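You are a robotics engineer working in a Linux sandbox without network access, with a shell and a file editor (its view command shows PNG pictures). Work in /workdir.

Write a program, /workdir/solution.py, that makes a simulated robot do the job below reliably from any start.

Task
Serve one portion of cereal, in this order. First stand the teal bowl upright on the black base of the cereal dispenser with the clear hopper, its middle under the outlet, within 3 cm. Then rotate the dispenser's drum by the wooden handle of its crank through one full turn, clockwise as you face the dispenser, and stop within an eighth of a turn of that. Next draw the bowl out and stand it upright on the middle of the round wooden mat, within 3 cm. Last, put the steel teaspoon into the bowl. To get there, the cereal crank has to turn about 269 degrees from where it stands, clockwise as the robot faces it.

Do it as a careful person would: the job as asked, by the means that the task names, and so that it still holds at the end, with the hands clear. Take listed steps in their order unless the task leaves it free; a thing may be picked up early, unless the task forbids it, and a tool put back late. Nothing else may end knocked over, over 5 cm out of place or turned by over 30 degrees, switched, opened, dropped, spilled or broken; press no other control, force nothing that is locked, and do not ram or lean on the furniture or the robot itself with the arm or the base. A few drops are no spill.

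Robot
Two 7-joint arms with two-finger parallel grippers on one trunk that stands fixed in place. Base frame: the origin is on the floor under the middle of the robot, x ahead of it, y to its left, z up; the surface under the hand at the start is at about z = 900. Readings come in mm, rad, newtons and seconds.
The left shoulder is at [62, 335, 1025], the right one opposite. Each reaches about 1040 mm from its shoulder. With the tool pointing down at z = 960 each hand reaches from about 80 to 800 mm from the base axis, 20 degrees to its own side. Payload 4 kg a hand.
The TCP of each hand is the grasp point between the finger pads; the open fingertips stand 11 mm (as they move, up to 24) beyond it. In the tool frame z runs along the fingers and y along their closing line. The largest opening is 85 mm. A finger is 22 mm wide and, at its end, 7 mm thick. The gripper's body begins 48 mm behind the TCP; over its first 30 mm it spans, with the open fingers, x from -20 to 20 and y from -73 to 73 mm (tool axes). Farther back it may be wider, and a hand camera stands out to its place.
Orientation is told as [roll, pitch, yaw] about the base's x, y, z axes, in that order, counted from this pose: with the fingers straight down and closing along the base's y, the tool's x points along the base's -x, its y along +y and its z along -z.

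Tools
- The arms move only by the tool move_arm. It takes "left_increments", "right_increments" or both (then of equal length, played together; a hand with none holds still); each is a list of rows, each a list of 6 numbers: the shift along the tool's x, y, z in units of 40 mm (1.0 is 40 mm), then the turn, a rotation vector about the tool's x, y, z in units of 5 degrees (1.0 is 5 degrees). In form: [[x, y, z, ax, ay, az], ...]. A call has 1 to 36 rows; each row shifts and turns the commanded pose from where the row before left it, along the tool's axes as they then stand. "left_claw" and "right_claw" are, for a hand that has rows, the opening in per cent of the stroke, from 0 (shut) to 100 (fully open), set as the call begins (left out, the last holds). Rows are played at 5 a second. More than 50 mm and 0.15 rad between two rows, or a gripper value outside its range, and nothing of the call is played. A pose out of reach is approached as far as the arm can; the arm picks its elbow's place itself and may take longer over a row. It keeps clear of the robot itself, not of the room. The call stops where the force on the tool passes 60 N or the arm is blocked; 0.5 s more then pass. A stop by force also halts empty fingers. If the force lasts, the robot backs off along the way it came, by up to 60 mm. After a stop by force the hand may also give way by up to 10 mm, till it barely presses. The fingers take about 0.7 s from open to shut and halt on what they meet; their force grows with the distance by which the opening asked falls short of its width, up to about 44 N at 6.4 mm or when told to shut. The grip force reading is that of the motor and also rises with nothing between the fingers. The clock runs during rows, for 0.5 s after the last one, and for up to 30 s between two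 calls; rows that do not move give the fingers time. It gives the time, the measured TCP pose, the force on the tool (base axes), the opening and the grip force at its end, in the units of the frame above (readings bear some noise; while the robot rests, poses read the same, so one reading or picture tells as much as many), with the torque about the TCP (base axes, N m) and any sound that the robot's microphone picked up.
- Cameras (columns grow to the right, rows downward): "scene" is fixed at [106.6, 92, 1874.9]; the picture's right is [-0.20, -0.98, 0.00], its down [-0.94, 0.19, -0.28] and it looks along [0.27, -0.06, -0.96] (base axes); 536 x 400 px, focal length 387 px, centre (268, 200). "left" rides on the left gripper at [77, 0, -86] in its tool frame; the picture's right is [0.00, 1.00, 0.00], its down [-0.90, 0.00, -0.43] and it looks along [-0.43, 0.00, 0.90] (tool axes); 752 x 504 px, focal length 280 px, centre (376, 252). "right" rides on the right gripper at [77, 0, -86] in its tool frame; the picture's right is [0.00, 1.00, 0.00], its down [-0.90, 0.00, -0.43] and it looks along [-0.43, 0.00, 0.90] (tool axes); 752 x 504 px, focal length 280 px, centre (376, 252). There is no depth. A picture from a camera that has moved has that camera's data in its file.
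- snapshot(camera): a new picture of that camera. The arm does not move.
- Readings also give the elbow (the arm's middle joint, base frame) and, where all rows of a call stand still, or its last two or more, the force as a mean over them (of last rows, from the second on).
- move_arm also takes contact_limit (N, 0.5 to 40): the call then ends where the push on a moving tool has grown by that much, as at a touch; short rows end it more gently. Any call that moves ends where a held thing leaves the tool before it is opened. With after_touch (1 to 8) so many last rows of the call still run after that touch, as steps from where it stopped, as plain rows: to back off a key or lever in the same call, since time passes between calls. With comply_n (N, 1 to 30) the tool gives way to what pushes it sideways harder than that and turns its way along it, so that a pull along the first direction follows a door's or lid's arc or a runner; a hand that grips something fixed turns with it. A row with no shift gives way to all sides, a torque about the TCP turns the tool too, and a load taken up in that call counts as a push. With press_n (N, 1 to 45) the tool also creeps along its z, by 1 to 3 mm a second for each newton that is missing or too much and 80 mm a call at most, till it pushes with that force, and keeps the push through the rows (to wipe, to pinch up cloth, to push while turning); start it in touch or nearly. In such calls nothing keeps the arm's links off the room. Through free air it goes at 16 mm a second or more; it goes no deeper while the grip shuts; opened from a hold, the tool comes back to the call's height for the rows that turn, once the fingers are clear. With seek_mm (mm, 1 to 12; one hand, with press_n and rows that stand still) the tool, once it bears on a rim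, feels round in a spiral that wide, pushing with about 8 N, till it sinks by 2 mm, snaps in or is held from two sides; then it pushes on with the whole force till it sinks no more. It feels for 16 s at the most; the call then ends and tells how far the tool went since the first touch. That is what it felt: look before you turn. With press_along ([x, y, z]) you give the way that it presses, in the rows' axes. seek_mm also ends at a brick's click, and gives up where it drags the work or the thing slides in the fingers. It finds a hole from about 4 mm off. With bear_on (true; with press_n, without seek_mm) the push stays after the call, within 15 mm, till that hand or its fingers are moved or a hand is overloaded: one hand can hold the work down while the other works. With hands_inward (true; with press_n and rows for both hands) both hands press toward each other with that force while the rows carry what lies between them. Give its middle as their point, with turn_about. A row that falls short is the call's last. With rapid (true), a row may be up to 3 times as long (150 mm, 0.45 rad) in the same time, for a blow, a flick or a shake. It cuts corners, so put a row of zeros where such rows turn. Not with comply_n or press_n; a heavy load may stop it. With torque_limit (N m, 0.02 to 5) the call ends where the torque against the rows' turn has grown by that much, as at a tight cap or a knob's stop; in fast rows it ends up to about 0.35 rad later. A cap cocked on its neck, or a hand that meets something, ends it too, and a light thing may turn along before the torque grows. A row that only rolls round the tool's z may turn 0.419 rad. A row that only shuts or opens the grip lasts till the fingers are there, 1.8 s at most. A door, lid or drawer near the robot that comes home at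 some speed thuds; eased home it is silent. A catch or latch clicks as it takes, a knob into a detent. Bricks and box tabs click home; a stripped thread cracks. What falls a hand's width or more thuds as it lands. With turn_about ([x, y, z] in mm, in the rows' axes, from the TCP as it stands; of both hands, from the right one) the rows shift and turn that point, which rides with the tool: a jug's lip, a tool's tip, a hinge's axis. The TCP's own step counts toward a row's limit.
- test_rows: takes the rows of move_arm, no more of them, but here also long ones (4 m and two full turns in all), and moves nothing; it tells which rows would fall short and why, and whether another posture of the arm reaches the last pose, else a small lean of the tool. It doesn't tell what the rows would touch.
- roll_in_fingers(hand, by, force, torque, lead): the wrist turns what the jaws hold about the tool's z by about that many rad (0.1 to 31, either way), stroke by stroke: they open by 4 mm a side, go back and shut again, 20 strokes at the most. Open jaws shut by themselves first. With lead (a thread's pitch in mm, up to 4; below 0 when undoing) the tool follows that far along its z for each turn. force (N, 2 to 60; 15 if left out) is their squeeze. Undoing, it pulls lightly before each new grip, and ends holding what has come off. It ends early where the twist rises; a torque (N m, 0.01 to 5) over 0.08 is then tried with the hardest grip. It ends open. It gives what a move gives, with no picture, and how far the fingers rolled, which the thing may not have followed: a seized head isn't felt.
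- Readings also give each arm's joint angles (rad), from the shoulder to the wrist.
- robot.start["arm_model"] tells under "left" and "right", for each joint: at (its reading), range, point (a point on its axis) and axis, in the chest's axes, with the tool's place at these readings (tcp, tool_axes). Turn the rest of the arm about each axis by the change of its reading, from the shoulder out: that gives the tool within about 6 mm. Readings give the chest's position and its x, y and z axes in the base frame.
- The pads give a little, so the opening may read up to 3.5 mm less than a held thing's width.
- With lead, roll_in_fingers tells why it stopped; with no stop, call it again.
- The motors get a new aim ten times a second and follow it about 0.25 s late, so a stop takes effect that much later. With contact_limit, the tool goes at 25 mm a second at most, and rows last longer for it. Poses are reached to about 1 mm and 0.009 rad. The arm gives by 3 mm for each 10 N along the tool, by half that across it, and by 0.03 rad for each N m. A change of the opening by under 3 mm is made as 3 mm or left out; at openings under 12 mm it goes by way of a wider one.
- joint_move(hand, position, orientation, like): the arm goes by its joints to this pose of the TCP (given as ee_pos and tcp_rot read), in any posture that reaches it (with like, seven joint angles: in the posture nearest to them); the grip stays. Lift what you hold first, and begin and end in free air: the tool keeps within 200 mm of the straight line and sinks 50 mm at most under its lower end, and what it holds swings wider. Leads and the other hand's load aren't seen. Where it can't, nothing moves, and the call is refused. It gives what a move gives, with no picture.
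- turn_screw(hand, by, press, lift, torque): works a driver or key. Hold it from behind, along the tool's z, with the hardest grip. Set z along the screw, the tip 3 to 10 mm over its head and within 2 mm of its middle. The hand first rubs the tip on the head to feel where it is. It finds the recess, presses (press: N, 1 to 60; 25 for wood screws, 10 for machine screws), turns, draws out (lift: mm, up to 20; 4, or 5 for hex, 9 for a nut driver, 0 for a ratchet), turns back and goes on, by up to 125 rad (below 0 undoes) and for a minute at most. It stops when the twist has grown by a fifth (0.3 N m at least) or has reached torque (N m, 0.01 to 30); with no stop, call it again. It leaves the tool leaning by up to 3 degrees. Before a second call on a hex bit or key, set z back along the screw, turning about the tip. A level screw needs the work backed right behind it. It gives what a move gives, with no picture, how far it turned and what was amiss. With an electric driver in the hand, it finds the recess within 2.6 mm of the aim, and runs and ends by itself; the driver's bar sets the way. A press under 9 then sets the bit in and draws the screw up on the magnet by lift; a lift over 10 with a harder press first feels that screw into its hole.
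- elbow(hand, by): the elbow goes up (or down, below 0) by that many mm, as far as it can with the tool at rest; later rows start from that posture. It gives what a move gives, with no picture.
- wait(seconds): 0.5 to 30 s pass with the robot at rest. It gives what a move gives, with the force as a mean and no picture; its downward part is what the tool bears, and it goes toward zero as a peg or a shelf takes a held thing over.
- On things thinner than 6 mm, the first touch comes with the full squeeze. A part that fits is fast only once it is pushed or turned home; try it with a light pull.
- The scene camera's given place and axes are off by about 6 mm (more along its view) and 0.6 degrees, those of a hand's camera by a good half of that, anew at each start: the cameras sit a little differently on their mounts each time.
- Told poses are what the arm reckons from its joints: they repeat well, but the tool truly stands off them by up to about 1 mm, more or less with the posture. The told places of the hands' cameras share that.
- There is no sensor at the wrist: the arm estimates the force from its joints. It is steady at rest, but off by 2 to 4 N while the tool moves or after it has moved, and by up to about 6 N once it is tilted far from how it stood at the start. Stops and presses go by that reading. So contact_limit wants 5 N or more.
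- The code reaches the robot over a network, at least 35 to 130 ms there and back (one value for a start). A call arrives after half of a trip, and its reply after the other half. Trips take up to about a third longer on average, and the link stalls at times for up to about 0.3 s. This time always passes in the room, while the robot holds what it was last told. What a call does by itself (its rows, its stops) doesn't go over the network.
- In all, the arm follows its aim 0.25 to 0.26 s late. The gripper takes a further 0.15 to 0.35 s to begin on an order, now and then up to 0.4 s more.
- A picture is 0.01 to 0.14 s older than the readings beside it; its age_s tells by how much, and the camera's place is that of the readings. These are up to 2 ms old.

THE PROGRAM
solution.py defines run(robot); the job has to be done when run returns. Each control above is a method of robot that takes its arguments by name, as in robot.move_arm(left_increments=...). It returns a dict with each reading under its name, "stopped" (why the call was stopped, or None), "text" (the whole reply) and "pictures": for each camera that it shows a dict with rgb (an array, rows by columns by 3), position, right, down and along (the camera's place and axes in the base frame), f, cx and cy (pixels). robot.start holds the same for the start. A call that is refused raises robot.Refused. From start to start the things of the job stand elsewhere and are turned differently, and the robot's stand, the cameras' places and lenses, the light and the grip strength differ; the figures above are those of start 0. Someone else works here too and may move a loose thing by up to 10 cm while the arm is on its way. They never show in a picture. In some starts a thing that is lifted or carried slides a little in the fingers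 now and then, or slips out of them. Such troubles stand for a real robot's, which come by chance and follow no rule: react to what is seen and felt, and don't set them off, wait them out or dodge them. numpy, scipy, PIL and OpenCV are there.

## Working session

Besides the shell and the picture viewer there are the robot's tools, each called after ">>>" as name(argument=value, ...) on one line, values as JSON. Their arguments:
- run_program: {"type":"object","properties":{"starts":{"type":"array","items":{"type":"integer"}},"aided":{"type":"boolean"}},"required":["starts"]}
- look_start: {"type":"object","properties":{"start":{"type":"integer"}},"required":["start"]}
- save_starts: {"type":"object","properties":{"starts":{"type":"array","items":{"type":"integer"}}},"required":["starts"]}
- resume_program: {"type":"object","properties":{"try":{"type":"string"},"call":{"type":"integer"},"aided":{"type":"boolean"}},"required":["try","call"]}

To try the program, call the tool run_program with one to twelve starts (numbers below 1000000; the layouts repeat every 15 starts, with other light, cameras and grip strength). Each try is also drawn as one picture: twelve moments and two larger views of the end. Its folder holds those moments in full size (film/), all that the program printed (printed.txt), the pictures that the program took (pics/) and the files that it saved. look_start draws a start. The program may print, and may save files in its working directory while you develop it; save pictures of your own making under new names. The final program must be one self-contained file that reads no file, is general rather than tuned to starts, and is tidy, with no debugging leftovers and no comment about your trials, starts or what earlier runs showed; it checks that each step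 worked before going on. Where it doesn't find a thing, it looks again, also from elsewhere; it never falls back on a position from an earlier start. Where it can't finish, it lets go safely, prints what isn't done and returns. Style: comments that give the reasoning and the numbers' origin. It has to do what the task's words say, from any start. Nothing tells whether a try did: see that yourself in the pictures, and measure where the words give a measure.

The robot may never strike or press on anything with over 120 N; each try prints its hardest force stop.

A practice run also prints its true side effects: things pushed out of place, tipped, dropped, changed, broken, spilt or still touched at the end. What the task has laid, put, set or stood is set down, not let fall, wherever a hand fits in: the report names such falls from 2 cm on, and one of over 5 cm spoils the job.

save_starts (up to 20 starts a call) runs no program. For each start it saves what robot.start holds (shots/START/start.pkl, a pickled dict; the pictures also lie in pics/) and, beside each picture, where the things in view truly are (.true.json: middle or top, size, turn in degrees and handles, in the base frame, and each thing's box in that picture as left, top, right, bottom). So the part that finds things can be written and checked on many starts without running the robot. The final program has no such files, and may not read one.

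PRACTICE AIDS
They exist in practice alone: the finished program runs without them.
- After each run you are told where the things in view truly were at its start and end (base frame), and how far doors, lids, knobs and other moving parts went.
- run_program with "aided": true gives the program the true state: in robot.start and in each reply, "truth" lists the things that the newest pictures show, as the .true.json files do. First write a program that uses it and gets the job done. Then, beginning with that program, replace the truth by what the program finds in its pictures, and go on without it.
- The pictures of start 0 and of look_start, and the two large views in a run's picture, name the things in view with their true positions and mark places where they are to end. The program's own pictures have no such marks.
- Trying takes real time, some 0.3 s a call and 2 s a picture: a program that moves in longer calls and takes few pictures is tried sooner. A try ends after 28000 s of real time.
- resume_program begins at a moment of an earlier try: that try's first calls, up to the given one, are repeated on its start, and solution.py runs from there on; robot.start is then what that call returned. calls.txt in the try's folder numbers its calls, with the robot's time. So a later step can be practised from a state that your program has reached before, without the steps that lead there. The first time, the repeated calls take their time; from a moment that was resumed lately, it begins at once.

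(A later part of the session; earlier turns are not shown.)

View /workdir/pics/m.png

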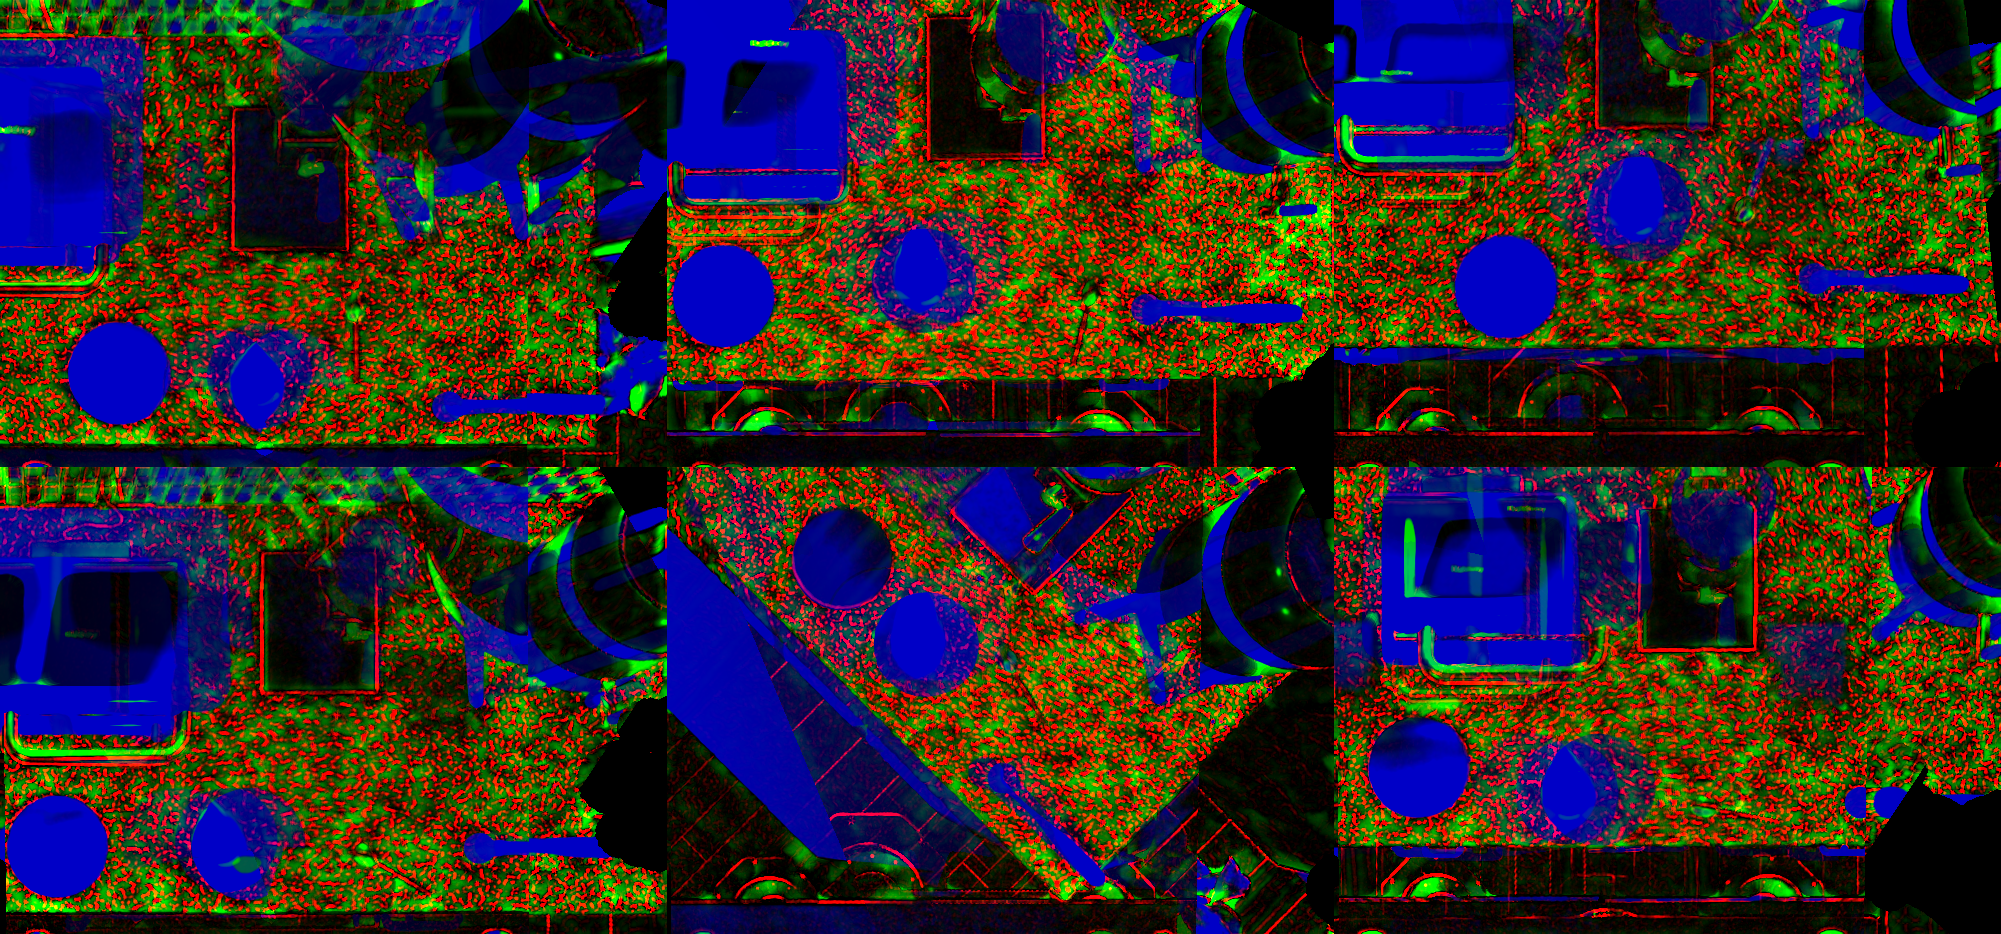

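```bash
cd /workdir && ls && cat mk.sh && wc -l src/*.py dev/*.py && cat src/a_head.py
```

```text
dev
mk.sh
mont.py
pics
runs
sh.py
shots
solution.py
src
start0
summ.py
#!/bin/bash
# usage: mk.sh stub|eyes
cd /workdir
case $1 in
 stub) cat src/a_head.py src/b_stub.py src/c_arm.py src/d_job.py src/z_debug.py > solution.py;;
 eyes) cat src/a_head.py src/b_eyes.py src/c_arm.py src/d_job.py src/z_debug.py > solution.py;;
 final) cat src/a_head.py src/b_eyes.py src/c_arm.py src/d_job.py > solution.py;;
esac
   124 src/a_head.py
   181 src/b1_view.py
   253 src/b2_fit.py
    27 src/b_stub.py
   224 src/c_arm.py
   598 src/d_job.py
    44 src/x_spoon.py
    31 src/z_debug.py
    11 dev/data.py
    16 dev/dbg1.py
    25 dev/dbg2.py
    23 dev/dbg3.py
    23 dev/ev.py
    44 dev/fake.py
    25 dev/kin.py
    44 dev/lib0.py
    43 dev/lib1.py
     9 dev/t_base.py
    40 dev/t_bowl.py
     7 dev/t_cal.py
    26 dev/t_col.py
    20 dev/t_dims.py
    21 dev/t_dims2.py
    15 dev/t_disp.py
     9 dev/t_obs.py
     9 dev/t_show.py
    49 dev/t_spoon.py
    11 dev/t_x.py
    25 dev/vis.py
  1977 total
"""Serve one portion of cereal: bowl under the outlet, crank round, bowl onto the mat, spoon in.

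The cameras are first calibrated on the speckled counter. Every thing is found by fitting its
known shape to several pictures, is looked at again just before it is touched, and is measured
once more after each step. Lengths are mm, angles rad, poses 4 x 4 matrices in the base frame.
The sizes of the things and of the hand were read off rectified close-up pictures.
"""
import itertools
import math
from math import cos, pi, radians, sin
from typing import Callable, NamedTuple

import cv2
import numpy as np
from scipy.optimize import least_squares
from scipy.spatial.transform import Rotation

X, Y, UP = np.eye(3)

# Bowl: outer (radius, height) from foot to rim. Its wall leans out by 25 degrees at the rim.
BOWL = ((30.0, 0.0), (52.0, 18.0), (63.0, 38.0), (72.0, 59.0))
FOOT_R, (RIM_R, RIM_Z), WALL_LEAN = BOWL[0][0], BOWL[-1], radians(25)
MAT_R, MAT_Z = 75.0, 10.0
# Dispenser. Its frame lies on the counter under the outlet, x pointing to its back.
BASE_FRONT, BASE_BACK, BASE_HALF, BASE_Z = -90.0, 125.0, 90.0, 12.0
AXLE_Z, CRANK_R = 163.0, 26.0
HANDLE_END, HANDLE_ROOT = -112.0, -55.0
HANDLE_RADII = 11.8, 8.6  # at its end and at its root
# The task gives 269 degrees as the way from where the crank stands to the drum's full turn.
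CRANK_TURN = radians(269)
# Spoon. Its frame lies on the counter under the tip of its head, x pointing along the handle.
SPOON_LENGTH, HEAD_LENGTH, HEAD_WIDTH, STEM_WIDTH = 136.0, 43.0, 29.0, 9.5
CROCK_R, CROCK_BAND_Z = 105.0, 286.0  # the water crock beside the dispenser, at its blue band
TIPS = 24.0  # nearly shut fingertips stand this far beyond the TCP
STROKE = 85.0


class Trouble(Exception):
    """An attempt went wrong; the step that made it may look and try again."""


# ------------------------------------------------------------------ geometry

def unit(v):
    return np.asarray(v, float) / np.linalg.norm(v)


def wrap(angle):
    return (angle + pi) % (2 * pi) - pi


def apart(a, b):
    """Distance of two places as seen from above."""
    return math.hypot(a[0] - b[0], a[1] - b[1])


def shift(x, y, z):
    pose = np.eye(4)
    pose[:3, 3] = x, y, z
    return pose


def turn(axis, angle):
    x, y, z = axis
    cross = np.array([[0, -z, y], [z, 0, -x], [-y, x, 0]])
    pose = np.eye(4)
    pose[:3, :3] += sin(angle) * cross + (1 - cos(angle)) * cross @ cross
    return pose


def standing(x, y, z, yaw=0.0):
    return shift(x, y, z) @ turn(UP, yaw)


def frame(origin, z, x):
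    """The pose with this origin and z axis whose x axis lies nearest to x."""
    z = unit(z)
    x = unit(x - z * np.dot(x, z))
    pose = shift(*origin)
    pose[:3, :3] = np.column_stack([x, np.cross(z, x), z])
    return pose


def carry(pose, points):
    """Points given in a pose's frame, in the frame that the pose is given in."""
    return np.asarray(points, float) @ pose[:3, :3].T + pose[:3, 3]


def ring(radius, z, count):
    angles = np.linspace(0, 2 * pi, count, endpoint=False)
    return np.column_stack([radius * np.cos(angles), radius * np.sin(angles), np.full(count, z)])


def rotation_vector(matrix):
    return Rotation.from_matrix(matrix[:3, :3]).as_rotvec()


def straight(poses, step, swing):
    """The poses after the first, filled in so that no stride is over step mm or swing rad."""
    dense = []
    for a, b in zip(poses, poses[1:]):
        way, spin = b[:3, 3] - a[:3, 3], rotation_vector(a[:3, :3].T @ b[:3, :3])
        angle = np.linalg.norm(spin)
        count = max(1, math.ceil(max(np.linalg.norm(way) / step, angle / swing)))
        dense += [shift(*way * k / count) @ a @ turn(spin / max(angle, 1e-9), angle * k / count)
                  for k in range(1, count + 1)]
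    return dense


def blend(keys, step, swing):
    """Rows (x, y, z, yaw, tilt) filled in evenly between the key rows, the first included."""
    keys = np.array(keys, float)
    dense = [keys[0]]
    for a, b in zip(keys, keys[1:]):
        count = math.ceil(max(np.linalg.norm((b - a)[:3]) / step, abs(b - a)[3:].max() / swing))
        dense += [a + (b - a) * k / count for k in range(1, count + 1)]
    return dense


def handle_place(angle, x):
    """A point on the handle's axis in the dispenser's frame; the angle counts clockwise from up."""
    return np.array([x, -CRANK_R * sin(angle), AXLE_Z + CRANK_R * cos(angle)])
```

```bash
cd /workdir && cat src/b1_view.py
```

```text
# ------------------------------------------------------------------ pictures

HAND_CAMERA = np.array([77.0, 0.0, -86.0])  # in the tool frame
# The part of the counter that the hands may come near, as x and y ranges.
COUNTER = (120, 1100), (-700, 620)


def ramp(value, low, high):
    return np.clip((value - low) / (high - low), 0, 1)


# In log colours the counter scatters by 0.04. The things read (red - green, green - blue): bowl
# (-0.9, -0.2), mat, handle and cereal (0.2, 0.25), crock's band (-0.35, -0.27), press (0.5, 0).
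COLOURS = {
    "teal": lambda r, g, b: ramp(2 * g - r - b, 0.1, 0.6),
    "wood": lambda r, g, b: ramp(np.minimum(r - g, g - b), 0.02, 0.16),
    "blue": lambda r, g, b: ramp(np.minimum(g - r, b - g), 0.08, 0.22) * ramp(2 * g - r - b, 0.45, 0.3),
    "red": lambda r, g, b: ramp(r - 2 * g + b, 0.05, 0.4),
    "dark": lambda r, g, b: ramp((r + g + b) / 3, 0.2, -0.9),
}


def blur(image, sigma):
    return cv2.GaussianBlur(image, (0, 0), sigma)


def level_grid(x_range, y_range, z, step):
    """Points on a level plane; rows run along x and columns along y."""
    x, y = np.meshgrid(np.arange(*x_range, step), np.arange(*y_range, step), indexing="ij")
    return np.dstack([x, y, np.full(x.shape, z)])


class Camera:
    """What calibration tells of a camera: its offset from the told pose, and its white."""

    def __init__(self):
        self.offset = np.eye(4)
        self.white = np.zeros(3, np.float32)


class View:
    """One picture with its camera's pose, and a mask of the pixels that the robot leaves free."""

    def __init__(self, picture, camera, arms, side):
        self.camera, self.side = camera, side
        self.told = frame(picture["position"], picture["along"], np.array(picture["right"]))
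        self.focal, self.centre = picture["f"], np.array([picture["cx"], picture["cy"]]) - 0.5
        self.rgb = np.array(picture["rgb"], np.uint8)
        rows, columns = np.indices(self.rgb.shape[:2])
        free = np.ones(rows.shape, np.uint8)
        for arm in arms:
            centres, radii = arm.balls(arm.joints)
            if arm.side == side:
                centres = centres[:Arm.LINK_BALLS]
                # The fingers begin just under the picture's middle and spread toward its corners;
                # their tips lie 135 mm from the lens.
                across = abs(columns - self.centre[0]) / self.focal - arm.gap / 2 / 135
                outline = np.interp(across, (-0.04, -0.02, 0.18, 0.23, 0.4, 1.2), (0.4, 0.07, 0.07, 0.26, 0.28, 0.72))
                free[rows > self.centre[1] + self.focal * outline] = 0
            for centre, radius in zip(centres, radii):
                depth = (centre - self.told[:3, 3]) @ self.told[:3, 2]
                if depth > 2 * radius:
                    pixel = tuple(self.project(centre).astype(int).tolist())
                    cv2.circle(free, pixel, int(self.focal * (radius + 10) / depth), 0, -1)
        self.free = free
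        self.features = {}

    @property
    def pose(self):
        return self.told @ self.camera.offset

    def project(self, points):
        local = carry(np.linalg.inv(self.pose), points)
        depth = local[..., 2:]
        return np.where(depth > 20, self.centre + self.focal * local[..., :2] / np.maximum(depth, 20), -1e4)

    def rays(self, pixels):
        """The pixels' directions in the camera's own axes."""
        flat = (pixels - self.centre) / self.focal
        return np.concatenate([flat, np.ones_like(flat[..., :1])], axis=-1)

    def sample(self, image, pixels):
        """An image's values at a table of pixels, and which of these are free."""
        pixels = pixels.astype(np.float32)
        return (cv2.remap(image, pixels, None, cv2.INTER_LINEAR),
                cv2.remap(self.free, pixels, None, cv2.INTER_NEAREST) > 0)

    def footprint(self, points):
        """How many mm of a level plane a pixel covers there, the long way."""
        way = points - self.pose[:3, 3]
        depth = np.maximum(way @ self.pose[:3, 2], 20)
        return depth / self.focal * np.sqrt(np.linalg.norm(way, axis=-1) / abs(way[..., 2]))

    def logs(self):
        """Log colours, 0 for the counter's own; the 10 keeps the grain of blacks small."""
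        return np.log(self.rgb + np.float32(10)) - self.camera.white

    def feature(self, name):
        """For each pixel, from 0 to 1, how much it has this colour."""
        if name not in self.features:
            self.features[name] = COLOURS[name](*cv2.split(blur(self.logs(), 0.7)))
        return self.features[name]


def speckle_matches(views, top):
    """Rows (view, pixel, other view, its pixel, mm per pixel) of the same speckles of the counter."""
    step, half, search = 1.5, 16, 12  # patches of 50 mm, sought within 18 mm
    grid = level_grid(*COUNTER, top, step)
    maps = []
    for view in views:
        grey, free = view.sample(view.logs().mean(2), view.project(grid))
        usable = cv2.erode(free.astype(np.uint8), np.ones((2 * half + 9,) * 2, np.uint8)) > 0
        maps.append((blur(grey, 1) - blur(grey, 5), usable))
    matches, edge = [], half + search
    for row, column in itertools.product(*(range(edge, size - edge, 30) for size in grid.shape[:2])):
        place = grid[row, column]
        sizes = {index: view.footprint(place) for index, view in enumerate(views) if maps[index][1][row, column]}
        for a, b in itertools.combinations([index for index in sizes if sizes[index] < 4], 2):
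            patch = maps[a][0][row - half:row + half + 1, column - half:column + half + 1]
            around = maps[b][0][row - edge:row + edge + 1, column - edge:column + edge + 1]
            scores = cv2.matchTemplate(around, patch, cv2.TM_CCOEFF_NORMED)
            i, j = np.unravel_index(scores.argmax(), scores.shape)
            # A true match is a sharp peak inside the window; an edge or a plain face gives a ridge.
            if (scores[i, j] > 0.65 and 0 < min(i, j) and max(i, j) < 2 * search
                    and (scores > scores[i, j] - 0.25).sum() < 30):
                moved = [i + peak_offset(*scores[i - 1:i + 2, j]) - search,
                         j + peak_offset(*scores[i, j - 1:j + 2]) - search, 0]
                matches.append((a, views[a].project(place), b, views[b].project(place + step * np.array(moved)),
                                math.hypot(sizes[a], sizes[b])))
    return matches


def peak_offset(before, at, after):
    """Where the parabola through three evenly spaced values peaks, from the middle one."""
    return (after - before) / (2 * np.maximum(2 * at - before - after, 1e-6))


def small_pose(numbers):
    """A pose from a shift and a rotation vector."""
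    pose = shift(*numbers[:3])
    pose[:3, :3] = Rotation.from_rotvec(numbers[3:]).as_matrix()
    return pose


def calibrate(views, top):
    """Set the cameras' offsets so that all views agree on the speckles; returns the counter's height."""
    cameras = list({id(view.camera): view.camera for view in views}.values())
    grid = level_grid(*COUNTER, top, 8)
    for camera in cameras:
        samples = [view.sample(view.logs(), view.project(grid)) for view in views if view.camera is camera]
        colours = np.vstack([colours[free] for colours, free in samples])
        greys = colours.mean(1, keepdims=True)
        # Most of what lies in the counter's plane is the counter, so the median is its colour.
        camera.white = camera.white + np.median(colours - greys, 0) + np.median(greys)
    matches = speckle_matches(views, top)
    if len(matches) < 50:
        return top
    first, first_pixels, second, second_pixels, sizes = map(np.array, zip(*matches))
    ends = [(indices, np.array([views[index].rays(pixel) for index, pixel in zip(indices, pixels)]))
            for indices, pixels in ((first, first_pixels), (second, second_pixels))]
    # The task tells how far the mounts are off: 6 mm and 0.6 degrees, a hand's half of that.
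    spreads = np.array([[6, 6, 12, 0.01, 0.01, 0.01]] * len(cameras))
    for view in views:
        if view.side != "scene":
            spreads[cameras.index(view.camera)] = 3, 3, 7, 0.006, 0.006, 0.006

    def misfit(numbers):
        for camera, offset in zip(cameras, numbers[1:].reshape(-1, 6) * spreads):
            camera.offset = small_pose(offset)
        poses, places = np.array([view.pose for view in views]), []
        for indices, rays in ends:
            origins, ways = poses[indices, :3, 3], np.einsum("nij,nj->ni", poses[indices, :3, :3], rays)
            places.append(origins[:, :2] + ways[:, :2] * (top + numbers[0] - origins[:, 2:]) / ways[:, 2:])
        # The matches of a view share the error of the arm's pose, so each counts only for a little.
        return np.concatenate([((places[0] - places[1]) / sizes[:, None]).ravel(), numbers / 2, 8 * numbers[:1]])

    solution = least_squares(misfit, np.zeros(1 + spreads.size), loss="soft_l1", f_scale=0.5).x
    calibrate.res = misfit(solution)[:2*len(matches)]
    return top + solution[0]
```

```bash
cd /workdir && cat src/b2_fit.py
```

```text
# ------------------------------------------------------------------ finding things

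def agreement(views, colour, points):
    """For a table of points, the colour's mean over the views that see them.

    Only where a thing truly is do views from different places agree on its colour. A point that
    only a few views see counts for less.
    """
    total = count = 0
    for view in views:
        values, free = view.sample(view.feature(colour), view.project(points))
        total, count = total + values * free, count + free
    return (total / np.maximum(count, 0.6 * len(views))).astype(np.float32)


def match_shape(image, step, distance, inside, outside, yaw=0.0):
    """Everywhere, an image's mean within a shape less its mean around it.

    distance(x, y) is the distance from the shape's outline, below 0 within; inside and outside
    are ranges of it.
    """
    reach = np.arange(-int(240 / step), int(240 / step) + 1) * step
    x, y = np.meshgrid(reach, reach, indexing="ij")
    off = distance(x * cos(yaw) + y * sin(yaw), y * cos(yaw) - x * sin(yaw))
    masks = [(low < off) & (off <= high) for low, high in (inside, outside)]
    kernel = masks[0] / masks[0].sum() - masks[1] / masks[1].sum()
    return cv2.filter2D(image, -1, kernel, borderType=cv2.BORDER_CONSTANT)


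def disc(radius):
    return lambda x, y: np.hypot(x, y) - radius


def box(front, back, half):
    return lambda x, y: np.maximum(np.maximum(front - x, x - back), abs(y) - half)


def best_place(grid, scores):
    index = np.unravel_index(scores.argmax(), scores.shape)
    return scores[index], grid[index]


class Part(NamedTuple):
    """A convex part of a thing, for fitting its outline."""

    colour: str
    points: Callable  # from the fit's numbers to points whose hull the part is
    cover: str = ""  # colour of what may hide it
    trusted: int = 1000  # the outline counts only where it runs through so many first points


def outline_edges(view, part, points, window):
    """Where a part's outline truly runs in a view, sought within window mm of where it is expected.

    Gives, for the edges found, the weights that make their model points of the part's points, their
    outward normals and their pixels; then the number of stations at which an edge was sought.
    """
    pixels = view.project(points)
    if pixels.min() < -2000 or pixels.max() > 2500:
        return None
    corners = cv2.convexHull(pixels.astype(np.float32), returnPoints=False)[:, 0]
    sides = np.roll(pixels[corners], -1, 0) - pixels[corners]
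    lengths = np.linalg.norm(sides, axis=1)
    ends = np.cumsum(lengths)
    stations = np.arange(0.5, ends[-1], max(3, ends[-1] / 120))
    side, rows = np.searchsorted(ends, stations), np.arange(len(stations))
    first, second = corners[side], corners[(side + 1) % len(corners)]
    # Half-way in the picture lies, in space, toward the nearer end.
    depths = carry(np.linalg.inv(view.pose), points)[:, 2]
    rest = (ends[side] - stations) / lengths[side]
    share = rest / depths[first] / (rest / depths[first] + (1 - rest) / depths[second])
    weights = np.zeros((len(stations), len(points)))
    weights[rows, first], weights[rows, second] = share, 1 - share
    places, along = view.project(weights @ points), sides[side] / lengths[side, None]
    normals = along[:, ::-1] * [1, -1]

    reach = 2 + int(window * view.focal / depths.mean())
    offsets = np.arange(-reach - 3, reach + 4)
    # Each profile across the outline is a mean of five, which evens out the counter's speckles.
    table = (places[:, None, None] + offsets[:, None, None] * normals[:, None, None]
             + np.linspace(-3, 3, 5)[:, None] * along[:, None, None]).reshape(len(rows), -1, 2)
    values, free = view.sample(view.feature(part.colour), table)
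    if part.cover:
        free &= view.sample(view.feature(part.cover), table)[0] < 0.2
    free[weights[:, :part.trusted].sum(1) < 0.8] = False
    profiles, free = values.reshape(len(rows), -1, 5).mean(2), free.reshape(len(rows), -1, 5).all(2)
    drops = cv2.filter2D(profiles, -1, np.array([[0.3, 0.4, 0.3, 0, -0.3, -0.4, -0.3]]))[:, 3:-3]
    free = cv2.erode(free.astype(np.uint8), np.ones((1, 7), np.uint8))[:, 3:-3] > 0
    # Of two edges alike, the nearer is taken.
    best = (drops * free * (1 - 0.4 * (offsets[3:-3] / reach) ** 2)).argmax(1)
    inner = np.clip(best, 1, 2 * reach - 1)
    found = (best == inner) & (drops[rows, best] > 0.17) & free[rows, inner - 1] & free[rows, inner + 1]
    moved = best - reach + np.clip(peak_offset(*(drops[rows, inner + k] for k in (-1, 0, 1))), -1, 1)
    return weights[found], normals[found], (places + moved[:, None] * normals)[found], free[:, reach].sum()


def fit_outlines(views, parts, spreads, windows):
    """The numbers that bring the parts' outlines onto the pictures' edges, in ever narrower windows.

    The numbers start at 0 and are expected within their spreads. The result is None unless each
    part has 15 edges, and a third of those sought, within 1.5 pixels.
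    """
    scaled = np.zeros(len(spreads))
    for window in windows:
        found = [(index, view, *edges) for index, part in enumerate(parts) for view in views
                 if (edges := outline_edges(view, part, part.points(scaled * spreads), window))]

        def misses(scaled):
            models = [part.points(scaled * spreads) for part in parts]
            return [((view.project(weights @ models[index]) - pixels) * normals).sum(1)
                    for index, view, weights, normals, pixels, _ in found]

        def misfit(scaled):
            # The arc tangent caps what a wrong edge can pull. The spreads settle what the
            # pictures leave open; they count double, as neighbouring edges err alike.
            cap = max(0.7, window / 4)
            return np.concatenate([*(cap * np.arctan(miss / cap) for miss in misses(scaled)), 2 * scaled])

        scaled = least_squares(misfit, scaled, max_nfev=15).x
    close, sought = np.zeros((2, len(parts)))
    for (index, *_, count), miss in zip(found, misses(scaled)):
        close[index] += (abs(miss) < 1.5).sum()
        sought[index] += count
    fit_outlines.q=close,close/np.maximum(sought,1)
    return scaled * spreads if (close >= np.maximum(15, sought / 3)).all() else None


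# The bowl's colour ends 1.3 mm inside its rounded lip. Its lower wall mirrors the counter, so only
# the rim's edge can be trusted.
BOWL_POINTS = np.vstack([ring(RIM_R - 1.3, RIM_Z - 1.3, 64)] + [ring(radius, z, 48) for radius, z in BOWL[:-1]])
MAT_POINTS = np.vstack([ring(MAT_R, z, 48) for z in (0, -MAT_Z)])
# The base's top edge is rounded, which takes 3 mm off its outline.
BASE_POINTS = np.array(list(itertools.product((BASE_FRONT, BASE_BACK), (-BASE_HALF, BASE_HALF), (0, BASE_Z - 3))))


def handle_points(angle):
    return np.vstack([handle_place(angle, x) + ring(radius, 0, 16)[:, ::-1]
                      for x, radius in zip((HANDLE_END, HANDLE_ROOT), HANDLE_RADII)])


class Eyes:
    """Takes pictures and finds the things in them. What is not found is given as None."""

    def __init__(self, robot, room, arms):
        self.robot, self.room, self.arms = robot, room, arms
        self.cameras = {side: Camera() for side in ("left", "right", "scene")}

    def views(self, reply):
        return [View(picture, self.cameras[side], self.arms, side) for side, picture in reply["pictures"].items()]

    def look(self, *sides):
        return [view for side in sides for view in self.views(self.robot.snapshot(camera=side))]

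    def counter(self, height, step=4.0):
        return level_grid(*COUNTER, self.room.top + height, step)

    def dispenser(self, views, guess=None):
        """The dispenser's pose and its crank's angle."""
        if guess is None:
            # The cereal in the hopper tells where it stands, the base and the handle how it is turned.
            grid = self.counter(BASE_Z)
            dark = agreement(views, "dark", grid)
            cereal = blur(agreement(views, "wood", self.counter(235)), 5)
            candidates = []
            for yaw in np.radians(range(0, 360, 5)):
                base = match_shape(dark, 4, box(BASE_FRONT, BASE_BACK, BASE_HALF), (-50, -4), (4, 24), yaw)
                score, (x, y, _) = best_place(grid, base + 0.5 * cereal)
                pose = standing(x, y, self.room.top, yaw)
                candidates.append((score + 0.2 * self.handle(views, pose)[0], pose))
            guess = max(candidates, key=lambda candidate: candidate[0])[1]

        def pose(numbers):
            return guess @ standing(numbers[0], numbers[1], 0, numbers[2])

        base = Part("dark", lambda numbers: carry(pose(numbers), BASE_POINTS), cover="teal")
        numbers = fit_outlines(views, [base], [15, 15, 0.1], (20, 8, 4))
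        if numbers is None:
            return None
        guess = pose(numbers)
        angle = self.handle(views, guess)[1]
        handle = Part("wood", lambda numbers: carry(pose(numbers), handle_points(angle + numbers[3])))
        numbers = fit_outlines(views, [base, handle], [5, 5, 0.03, 0.2], (5, 3))
        return None if numbers is None else (pose(numbers), angle + numbers[3])

    def handle(self, views, dispenser):
        """How well the crank's handle shows at its likeliest angle, and that angle."""
        angles = np.radians(range(0, 360, 5))
        axes = np.array([[handle_place(angle, x) for x in np.linspace(HANDLE_END, HANDLE_ROOT, 8)]
                         for angle in angles])
        spots = axes[:, :, None] + ring(6, 0, 6)[:, ::-1]
        scores = agreement(views, "wood", carry(dispenser, spots.reshape(len(angles), -1, 3))).mean(1)
        return scores.max(), angles[scores.argmax()]

    def bowl(self, views, guess=None):
        """The pose of a standing bowl."""
        if guess is None:
            grid = self.counter(RIM_Z)
            scores = match_shape(agreement(views, "teal", grid), 4, disc(RIM_R), (-30, -3), (8, 30))
            guess = shift(*best_place(grid, scores)[1] - [0, 0, RIM_Z - 5])
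        return self.fit_bowl(views, guess, guess @ shift(0, 0, RIM_Z), [25, 25, 6, 0.03, 0.03, 0], (30, 12, 5, 3))

    def held_bowl(self, views, guess, tool):
        """The pose of a bowl in the fingers, where it can slide and swing only between the pads."""
        return self.fit_bowl(views, guess, tool @ shift(0, 0, 11), [4, 1, 5, 0.05, 0.15, 0.05], (20, 8, 3, 2))

    def fit_bowl(self, views, guess, pivot, spreads, windows):
        def pose(numbers):
            return pivot @ small_pose(numbers) @ np.linalg.inv(pivot) @ guess

        rim = Part("teal", lambda numbers: carry(pose(numbers), BOWL_POINTS), trusted=64)
        numbers = fit_outlines(views, [rim], spreads, windows)
        return None if numbers is None else pose(numbers)

    def mat(self, views, guess=None):
        """The middle of the mat's top."""
        if guess is None:
            grid = self.counter(MAT_Z)
            scores = match_shape(agreement(views, "wood", grid), 4, disc(MAT_R), (-75, -3), (5, 30))
            guess = best_place(grid, scores)[1]
        edge = Part("wood", lambda numbers: MAT_POINTS + guess + [*numbers, 0], cover="teal")
        numbers = fit_outlines(views, [edge], [20, 20], (15, 6, 3))
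        return None if numbers is None else guess + [*numbers, 0]

    def crock(self, views, yaw):
        """The pose of the water crock, an obstacle, told by the blue band round its belly."""
        def scores(grid):
            total = 0
            for view in views:
                toward = view.pose[:3, 3] - grid
                for angle in np.arctan2(toward[..., 1], toward[..., 0]) + np.linspace(-1, 1, 7)[:, None, None]:
                    band = grid + CROCK_R * np.dstack([np.cos(angle), np.sin(angle), 0 * angle])
                    # Nothing on the robot is blue, so even the parts of a picture near it count.
                    for height, weight in ((-8, 1), (8, 1), (-19, -1), (19, -1)):
                        total = total + weight / 14 * view.sample(view.feature("blue"), view.project(band + height * UP))[0]
            return total

        grid = self.counter(CROCK_BAND_Z, 10)
        x, y, z = best_place(grid, scores(grid))[1]
        grid = level_grid((x - 15, x + 15), (y - 15, y + 15), z, 2)
        score, (x, y, _) = best_place(grid, scores(grid))
        self.q=score
        return standing(x, y, self.room.top, yaw) if score > 0.8 else None

    def press(self, views, yaw):
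        """The pose of the red sandwich press, an obstacle, taken as a box with rounded corners."""
        grid = self.counter(112)
        scores = match_shape(agreement(views, "red", grid), 4, box(-115, 115, 150), (-50, -4), (4, 40), yaw)
        guess = standing(*best_place(grid, scores)[1][:2], self.room.top, yaw)
        corners = np.vstack([ring(21, z, 16) + [x, y, 0] for x in (-87, 96) for y in (-128, 128) for z in (16, 112)])
        body = Part("red", lambda numbers: carry(guess @ standing(numbers[0], numbers[1], 0, numbers[2]), corners))
        numbers = fit_outlines(views, [body], [30, 30, 0.1], (40, 15, 6, 3))
        return None if numbers is None else guess @ standing(numbers[0], numbers[1], 0, numbers[2])
```

```bash
cd /workdir && cat src/c_arm.py
```

```text
# ------------------------------------------------------------------ room and arms

def hand_balls(gap):
    """Balls (x, y, z, radius) in the tool frame that cover the hand behind its finger pads."""
    balls = [(-43, 0, -105, 26), (82, 0, -103, 27)]  # the box at its back and the camera
    balls += [(0, 0, -z, 41) for z in range(118, 310, 32)]
    for side in (-1, 1):
        balls += [(0, side * (gap / 2 + 13), -22, 16), (0, side * (gap / 4 + 39), -46, 14),
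                  (0, side * (gap / 9 + 54), -70, 11), (0, side * 22, -78, 22),
                  (62, side * 24, -158, 27)]
    return np.array(balls, float)


class Room:
    """What is known of the things, and how far a set of balls keeps from them."""

    def __init__(self):
        self.top = 900.0  # height of the counter, as the task gives it, until it is measured
        self.dispenser = self.crock = self.press = None  # poses on the counter
        self.crank = None  # angle of the handle
        self.bowl = self.mat = None  # middle of the bowl's foot and of the mat's top

    def blocks(self, with_bowl):
        """Upright blocks: frame, x range, y range, z range and a radius that rounds them out."""
        blocks = [(shift(-33, 0, 0), 0, 0, 0, 0, 0, 1700, 35),  # the robot's own mast and head
                  (shift(-10, 0, 0), -30, 30, -90, 90, 1520, 1700, 30)]
        if self.dispenser is not None:
            _, y, z = handle_place(self.crank, 0)
            blocks += [(self.dispenser, *block) for block in (
                (BASE_FRONT, BASE_BACK, -BASE_HALF, BASE_HALF, 0, BASE_Z, 0),
                (-30, 117, -30, 30, 136, 195, 8),  # drum housing
                (0, 0, 0, 0, 115, 136, 26),  # outlet
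                (HANDLE_ROOT, -38, -13, 13, AXLE_Z - 13, AXLE_Z + 13, 0),  # hub
                (HANDLE_END, HANDLE_ROOT, y - 11, y + 11, z - 11, z + 11, 0),
                (100, 125, -19, 19, 0, 195, 0),  # post
                (0, 0, 0, 0, 195, 222, 48), (0, 0, 0, 0, 222, 360, 65))]  # hopper
        if self.crock is not None:
            blocks += [(self.crock, *block) for block in (
                (0, 0, 0, 0, 130, 362, 112), (-85, 85, -85, 85, 0, 130, 12),  # body and legs
                (-165, -100, 0, 0, 155, 255, 14))]  # spigot
        if self.press is not None:
            blocks += [(self.press, *block) for block in (
                (-120, 120, -135, 135, 0, 120, 15), (-157, -120, -95, 95, 75, 97, 15))]
        if with_bowl and self.bowl is not None:
            blocks.append((shift(*self.bowl), 0, 0, 0, 0, 0, RIM_Z, RIM_R))
        return blocks

    def clearance(self, centres, radii, with_bowl=True):
        """The least clearance of a set of balls, or of each of several sets."""
        least = centres[..., 2] - self.top
        for pose, x0, x1, y0, y1, z0, z1, rounding in self.blocks(with_bowl):
            local = (centres - pose[:3, 3]) @ pose[:3, :3]
            out = np.maximum(np.maximum([x0, y0, z0] - local, local - [x1, y1, z1]), 0)
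            flat = np.maximum(np.hypot(out[..., 0], out[..., 1]) - rounding, 0)
            least = np.minimum(least, np.hypot(flat, out[..., 2]))
        return (least - radii).min(-1)

    def along(self, poses, balls, with_bowl=True):
        """For each pose, the clearance of balls (x, y, z, radius) that ride on it."""
        poses = np.array(poses)
        centres = balls[:, :3] @ poses[:, :3, :3].transpose(0, 2, 1) + poses[:, None, :3, 3]
        return self.clearance(centres, balls[:, 3], with_bowl)

    def sweep(self, poses, balls, with_bowl=True):
        return self.along(poses, balls, with_bowl).min()


class Arm:
    """One arm: its kinematics, its readings and its moves, all by poses in the base frame."""

    DOWN = np.diag([-1.0, 1.0, -1.0])  # the tool's axes at roll = pitch = yaw = 0
    LINK_BALLS = 16  # so many of the arm's balls, the first ones, cover upper arm and forearm

    def __init__(self, robot, side):
        self.robot, self.side = robot, side
        self.sign = 1 if side == "left" else -1
        model, chest = robot.start["arm_model"][side], np.array(robot.start["chest position"])
        self.zero, self.limits = np.array(model["at"]), np.array(model["range"])
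        self.limits[3, 0] = 0.25  # the elbow is kept from stretching out
        self.points = np.array(model["point"]) + chest
        self.axes = np.array([unit(axis) for axis in model["axis"]])
        self.tool = frame(model["tcp"] + chest, model["tool_axes"][2], model["tool_axes"][0])
        self.read(robot.start)

    def read(self, reply):
        self.pose = shift(*reply[self.side + "_ee_pos"])
        angles = reply[self.side + "_tcp_rot"]
        self.pose[:3, :3] = Rotation.from_euler("xyz", angles).as_matrix() @ self.DOWN
        self.joints = np.array(reply[self.side + "_joint angles"])
        self.gap = reply[self.side + "_finger_gap"]

    def chain(self, joints):
        """The tool's pose, and a point on each joint's axis with that axis."""
        pose, points, axes = np.eye(4), [], []
        for point, axis, angle in zip(self.points, self.axes, joints - self.zero):
            points.append(carry(pose, point))
            axes.append(pose[:3, :3] @ axis)
            pose = pose @ shift(*point) @ turn(axis, angle) @ shift(*-point)
        return pose @ self.tool, np.array(points), np.array(axes)

    def balls(self, joints):
        """Centres and radii of balls that cover the whole arm, fingertips included."""
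        pose, points, _ = self.chain(joints)
        links = np.vstack([np.linspace(points[1], points[3], 9),
                           np.linspace(points[3], points[5], 7)])
        hand = np.vstack([hand_balls(self.gap), [0, 0, 0, 28]])
        return (np.vstack([links, carry(pose, hand[:, :3])]),
                np.concatenate([np.full(len(links), 50.0), hand[:, 3]]))

    def margin(self, joints):
        return min((joints - self.limits[:, 0]).min(), (self.limits[:, 1] - joints).min())

    def crossing(self, place):
        """A cost for reaching over to the other arm's side, where that arm is in the way."""
        return max(0, -self.sign * place[1]) / 150

    def solve(self, joints, target):
        """Joints near these that reach the target (damped least squares), or None.

        Like the robot's own controller, it keeps the elbow from swivelling about the line from
        shoulder to wrist.
        """
        for _ in range(12):
            pose, points, axes = self.chain(joints)
            # 300 mm, the length of the hand, weigh as much as one rad; the elbow a tenth of that.
            error = np.concatenate([(target - pose)[:3, 3] / 300,
                                    rotation_vector(target[:3, :3] @ pose[:3, :3].T), [0]])
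            if np.linalg.norm(error) < 0.004:
                return joints
            sideways = unit(np.cross(points[5] - points[1], points[3] - points[1]))
            swivel = np.cross(axes, points[3] - points) @ sideways * (np.arange(7) < 3) / 3000
            slopes = np.vstack([np.cross(axes, pose[:3, 3] - points).T / 300, axes.T, swivel])
            joints = joints + np.linalg.solve(slopes.T @ slopes + 1e-3 * np.eye(7), slopes.T @ error)
        return None

    def postures(self, target):
        """Postures for a pose with the elbow up or outward, the most comfortable first."""
        shoulder = self.points[1]
        upper, fore, hand = np.linalg.norm(
            np.diff([*self.points[[1, 3, 5]], self.tool[:3, 3]], axis=0), axis=1)
        wrist = carry(target, [0, 0, -hand])
        reach = np.linalg.norm(wrist - shoulder)
        if not upper - fore < reach < upper + fore - 10:
            return []
        line = frame(shoulder, wrist - shoulder, UP)
        along = (reach ** 2 + upper ** 2 - fore ** 2) / (2 * reach)
        height = math.sqrt(upper ** 2 - along ** 2)
        found = []
        for swivel in np.radians([4, -20, 25, -45, 50]):
            # Shoulder and wrist are taken as ball joints (z-y-z angles), good to about 0.05 rad.
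            elbow = carry(line, [height * cos(swivel), -self.sign * height * sin(swivel), along])
            first, second = unit(elbow - shoulder), unit(wrist - elbow)
            hinge = np.cross(first, second)
            upper_axes = frame(elbow, first, np.cross(hinge, first))[:3, :3]
            fore_axes = frame(elbow, second, np.cross(hinge, second))[:3, :3]
            ends = [Rotation.from_matrix(axes).as_euler("ZYZ")
                    for axes in (upper_axes, fore_axes.T @ target[:3, :3] * [-1, -1, 1])]
            for a, b in itertools.product(*((end, wrap(end * [1, -1, 1] + [pi, 0, pi])) for end in ends)):
                joints = np.array([-a[0], a[1], a[2], math.acos(first @ second), *b])
                joints[::2] *= self.sign
                if self.margin(joints) > 0.1:
                    effort = 0.2 * abs(joints - self.joints).max() + 0.5 * abs(swivel) + 0.1 * abs(a[2])
                    found.append((effort - min(self.margin(joints), 0.5), joints))
        return [joints for _, joints in sorted(found, key=lambda item: item[0])]

    def follow(self, joints, poses, margin):
        """The postures along a path, or None if a joint comes within the margin of its limit."""
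        track = []
        for pose in poses:
            joints = self.solve(joints, pose)
            if joints is None or self.margin(joints) < margin:
                return None
            track.append(joints)
        return track

    def swing(self, joints):
        """Go by the joints into this posture."""
        pose = self.chain(joints)[0]
        angles = Rotation.from_matrix(pose[:3, :3] @ self.DOWN).as_euler("xyz")
        try:
            reply = self.robot.joint_move(hand=self.side, position=pose[:3, 3].tolist(),
                                          orientation=angles.tolist(), like=joints.tolist())
        except self.robot.Refused as refusal:
            raise Trouble(f"the {self.side} arm cannot swing there ({refusal})") from None
        self.read(reply)
        if reply["stopped"]:
            raise Trouble(f"the {self.side} arm was stopped ({reply['stopped']})")

    def rows(self, poses):
        """The tool-frame increments that lead from where the tool is through the poses."""
        steps = [np.linalg.inv(a) @ b for a, b in zip([self.pose, *poses], poses)]
        return [(step[:3, 3] / 40).tolist() + (np.degrees(rotation_vector(step)) / 5).tolist()
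                for step in steps]

    def reaches(self, path):
        """Whether the robot itself finds the whole path in reach; it takes 36 rows to test."""
        picks = np.unique(np.linspace(0, len(path) - 1, 36).round().astype(int))
        rows = self.rows([path[index] for index in picks])
        return len(path) == 1 or "every row is in reach" in self.robot.test_rows(
            **{self.side + "_increments": rows})["text"]

    def move(self, poses, step=35.0, gap=None, rest=2, touch=None, strict=True):
        """Go straight through the poses, then rest some rows. With touch (N), tell if it was felt."""
        poses = straight([self.pose, *poses], step, 0.13)
        rows = self.rows(poses) + [[0.0] * 6] * rest
        options = {} if touch is None else {"contact_limit": touch}
        if gap is not None:
            options[self.side + "_claw"] = 100 * gap / STROKE
        for first in range(0, len(rows), 36):
            reply = self.robot.move_arm(**{self.side + "_increments": rows[first:first + 36]}, **options)
            self.read(reply)
            if reply["stopped"] and touch is not None:
                return True
            if reply["stopped"]:
                raise Trouble(f"the {self.side} arm was stopped ({reply['stopped']})")
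        if strict and poses and np.linalg.norm((self.pose - poses[-1])[:3, 3]) > 12:
            raise Trouble(f"the {self.side} arm fell short of its aim")
        return False

    def fingers(self, gap):
        """Set the opening. Six rows and the call's end cover the gripper's 0.75 s lag and 0.7 s run."""
        self.move([], gap=gap, rest=6)
```

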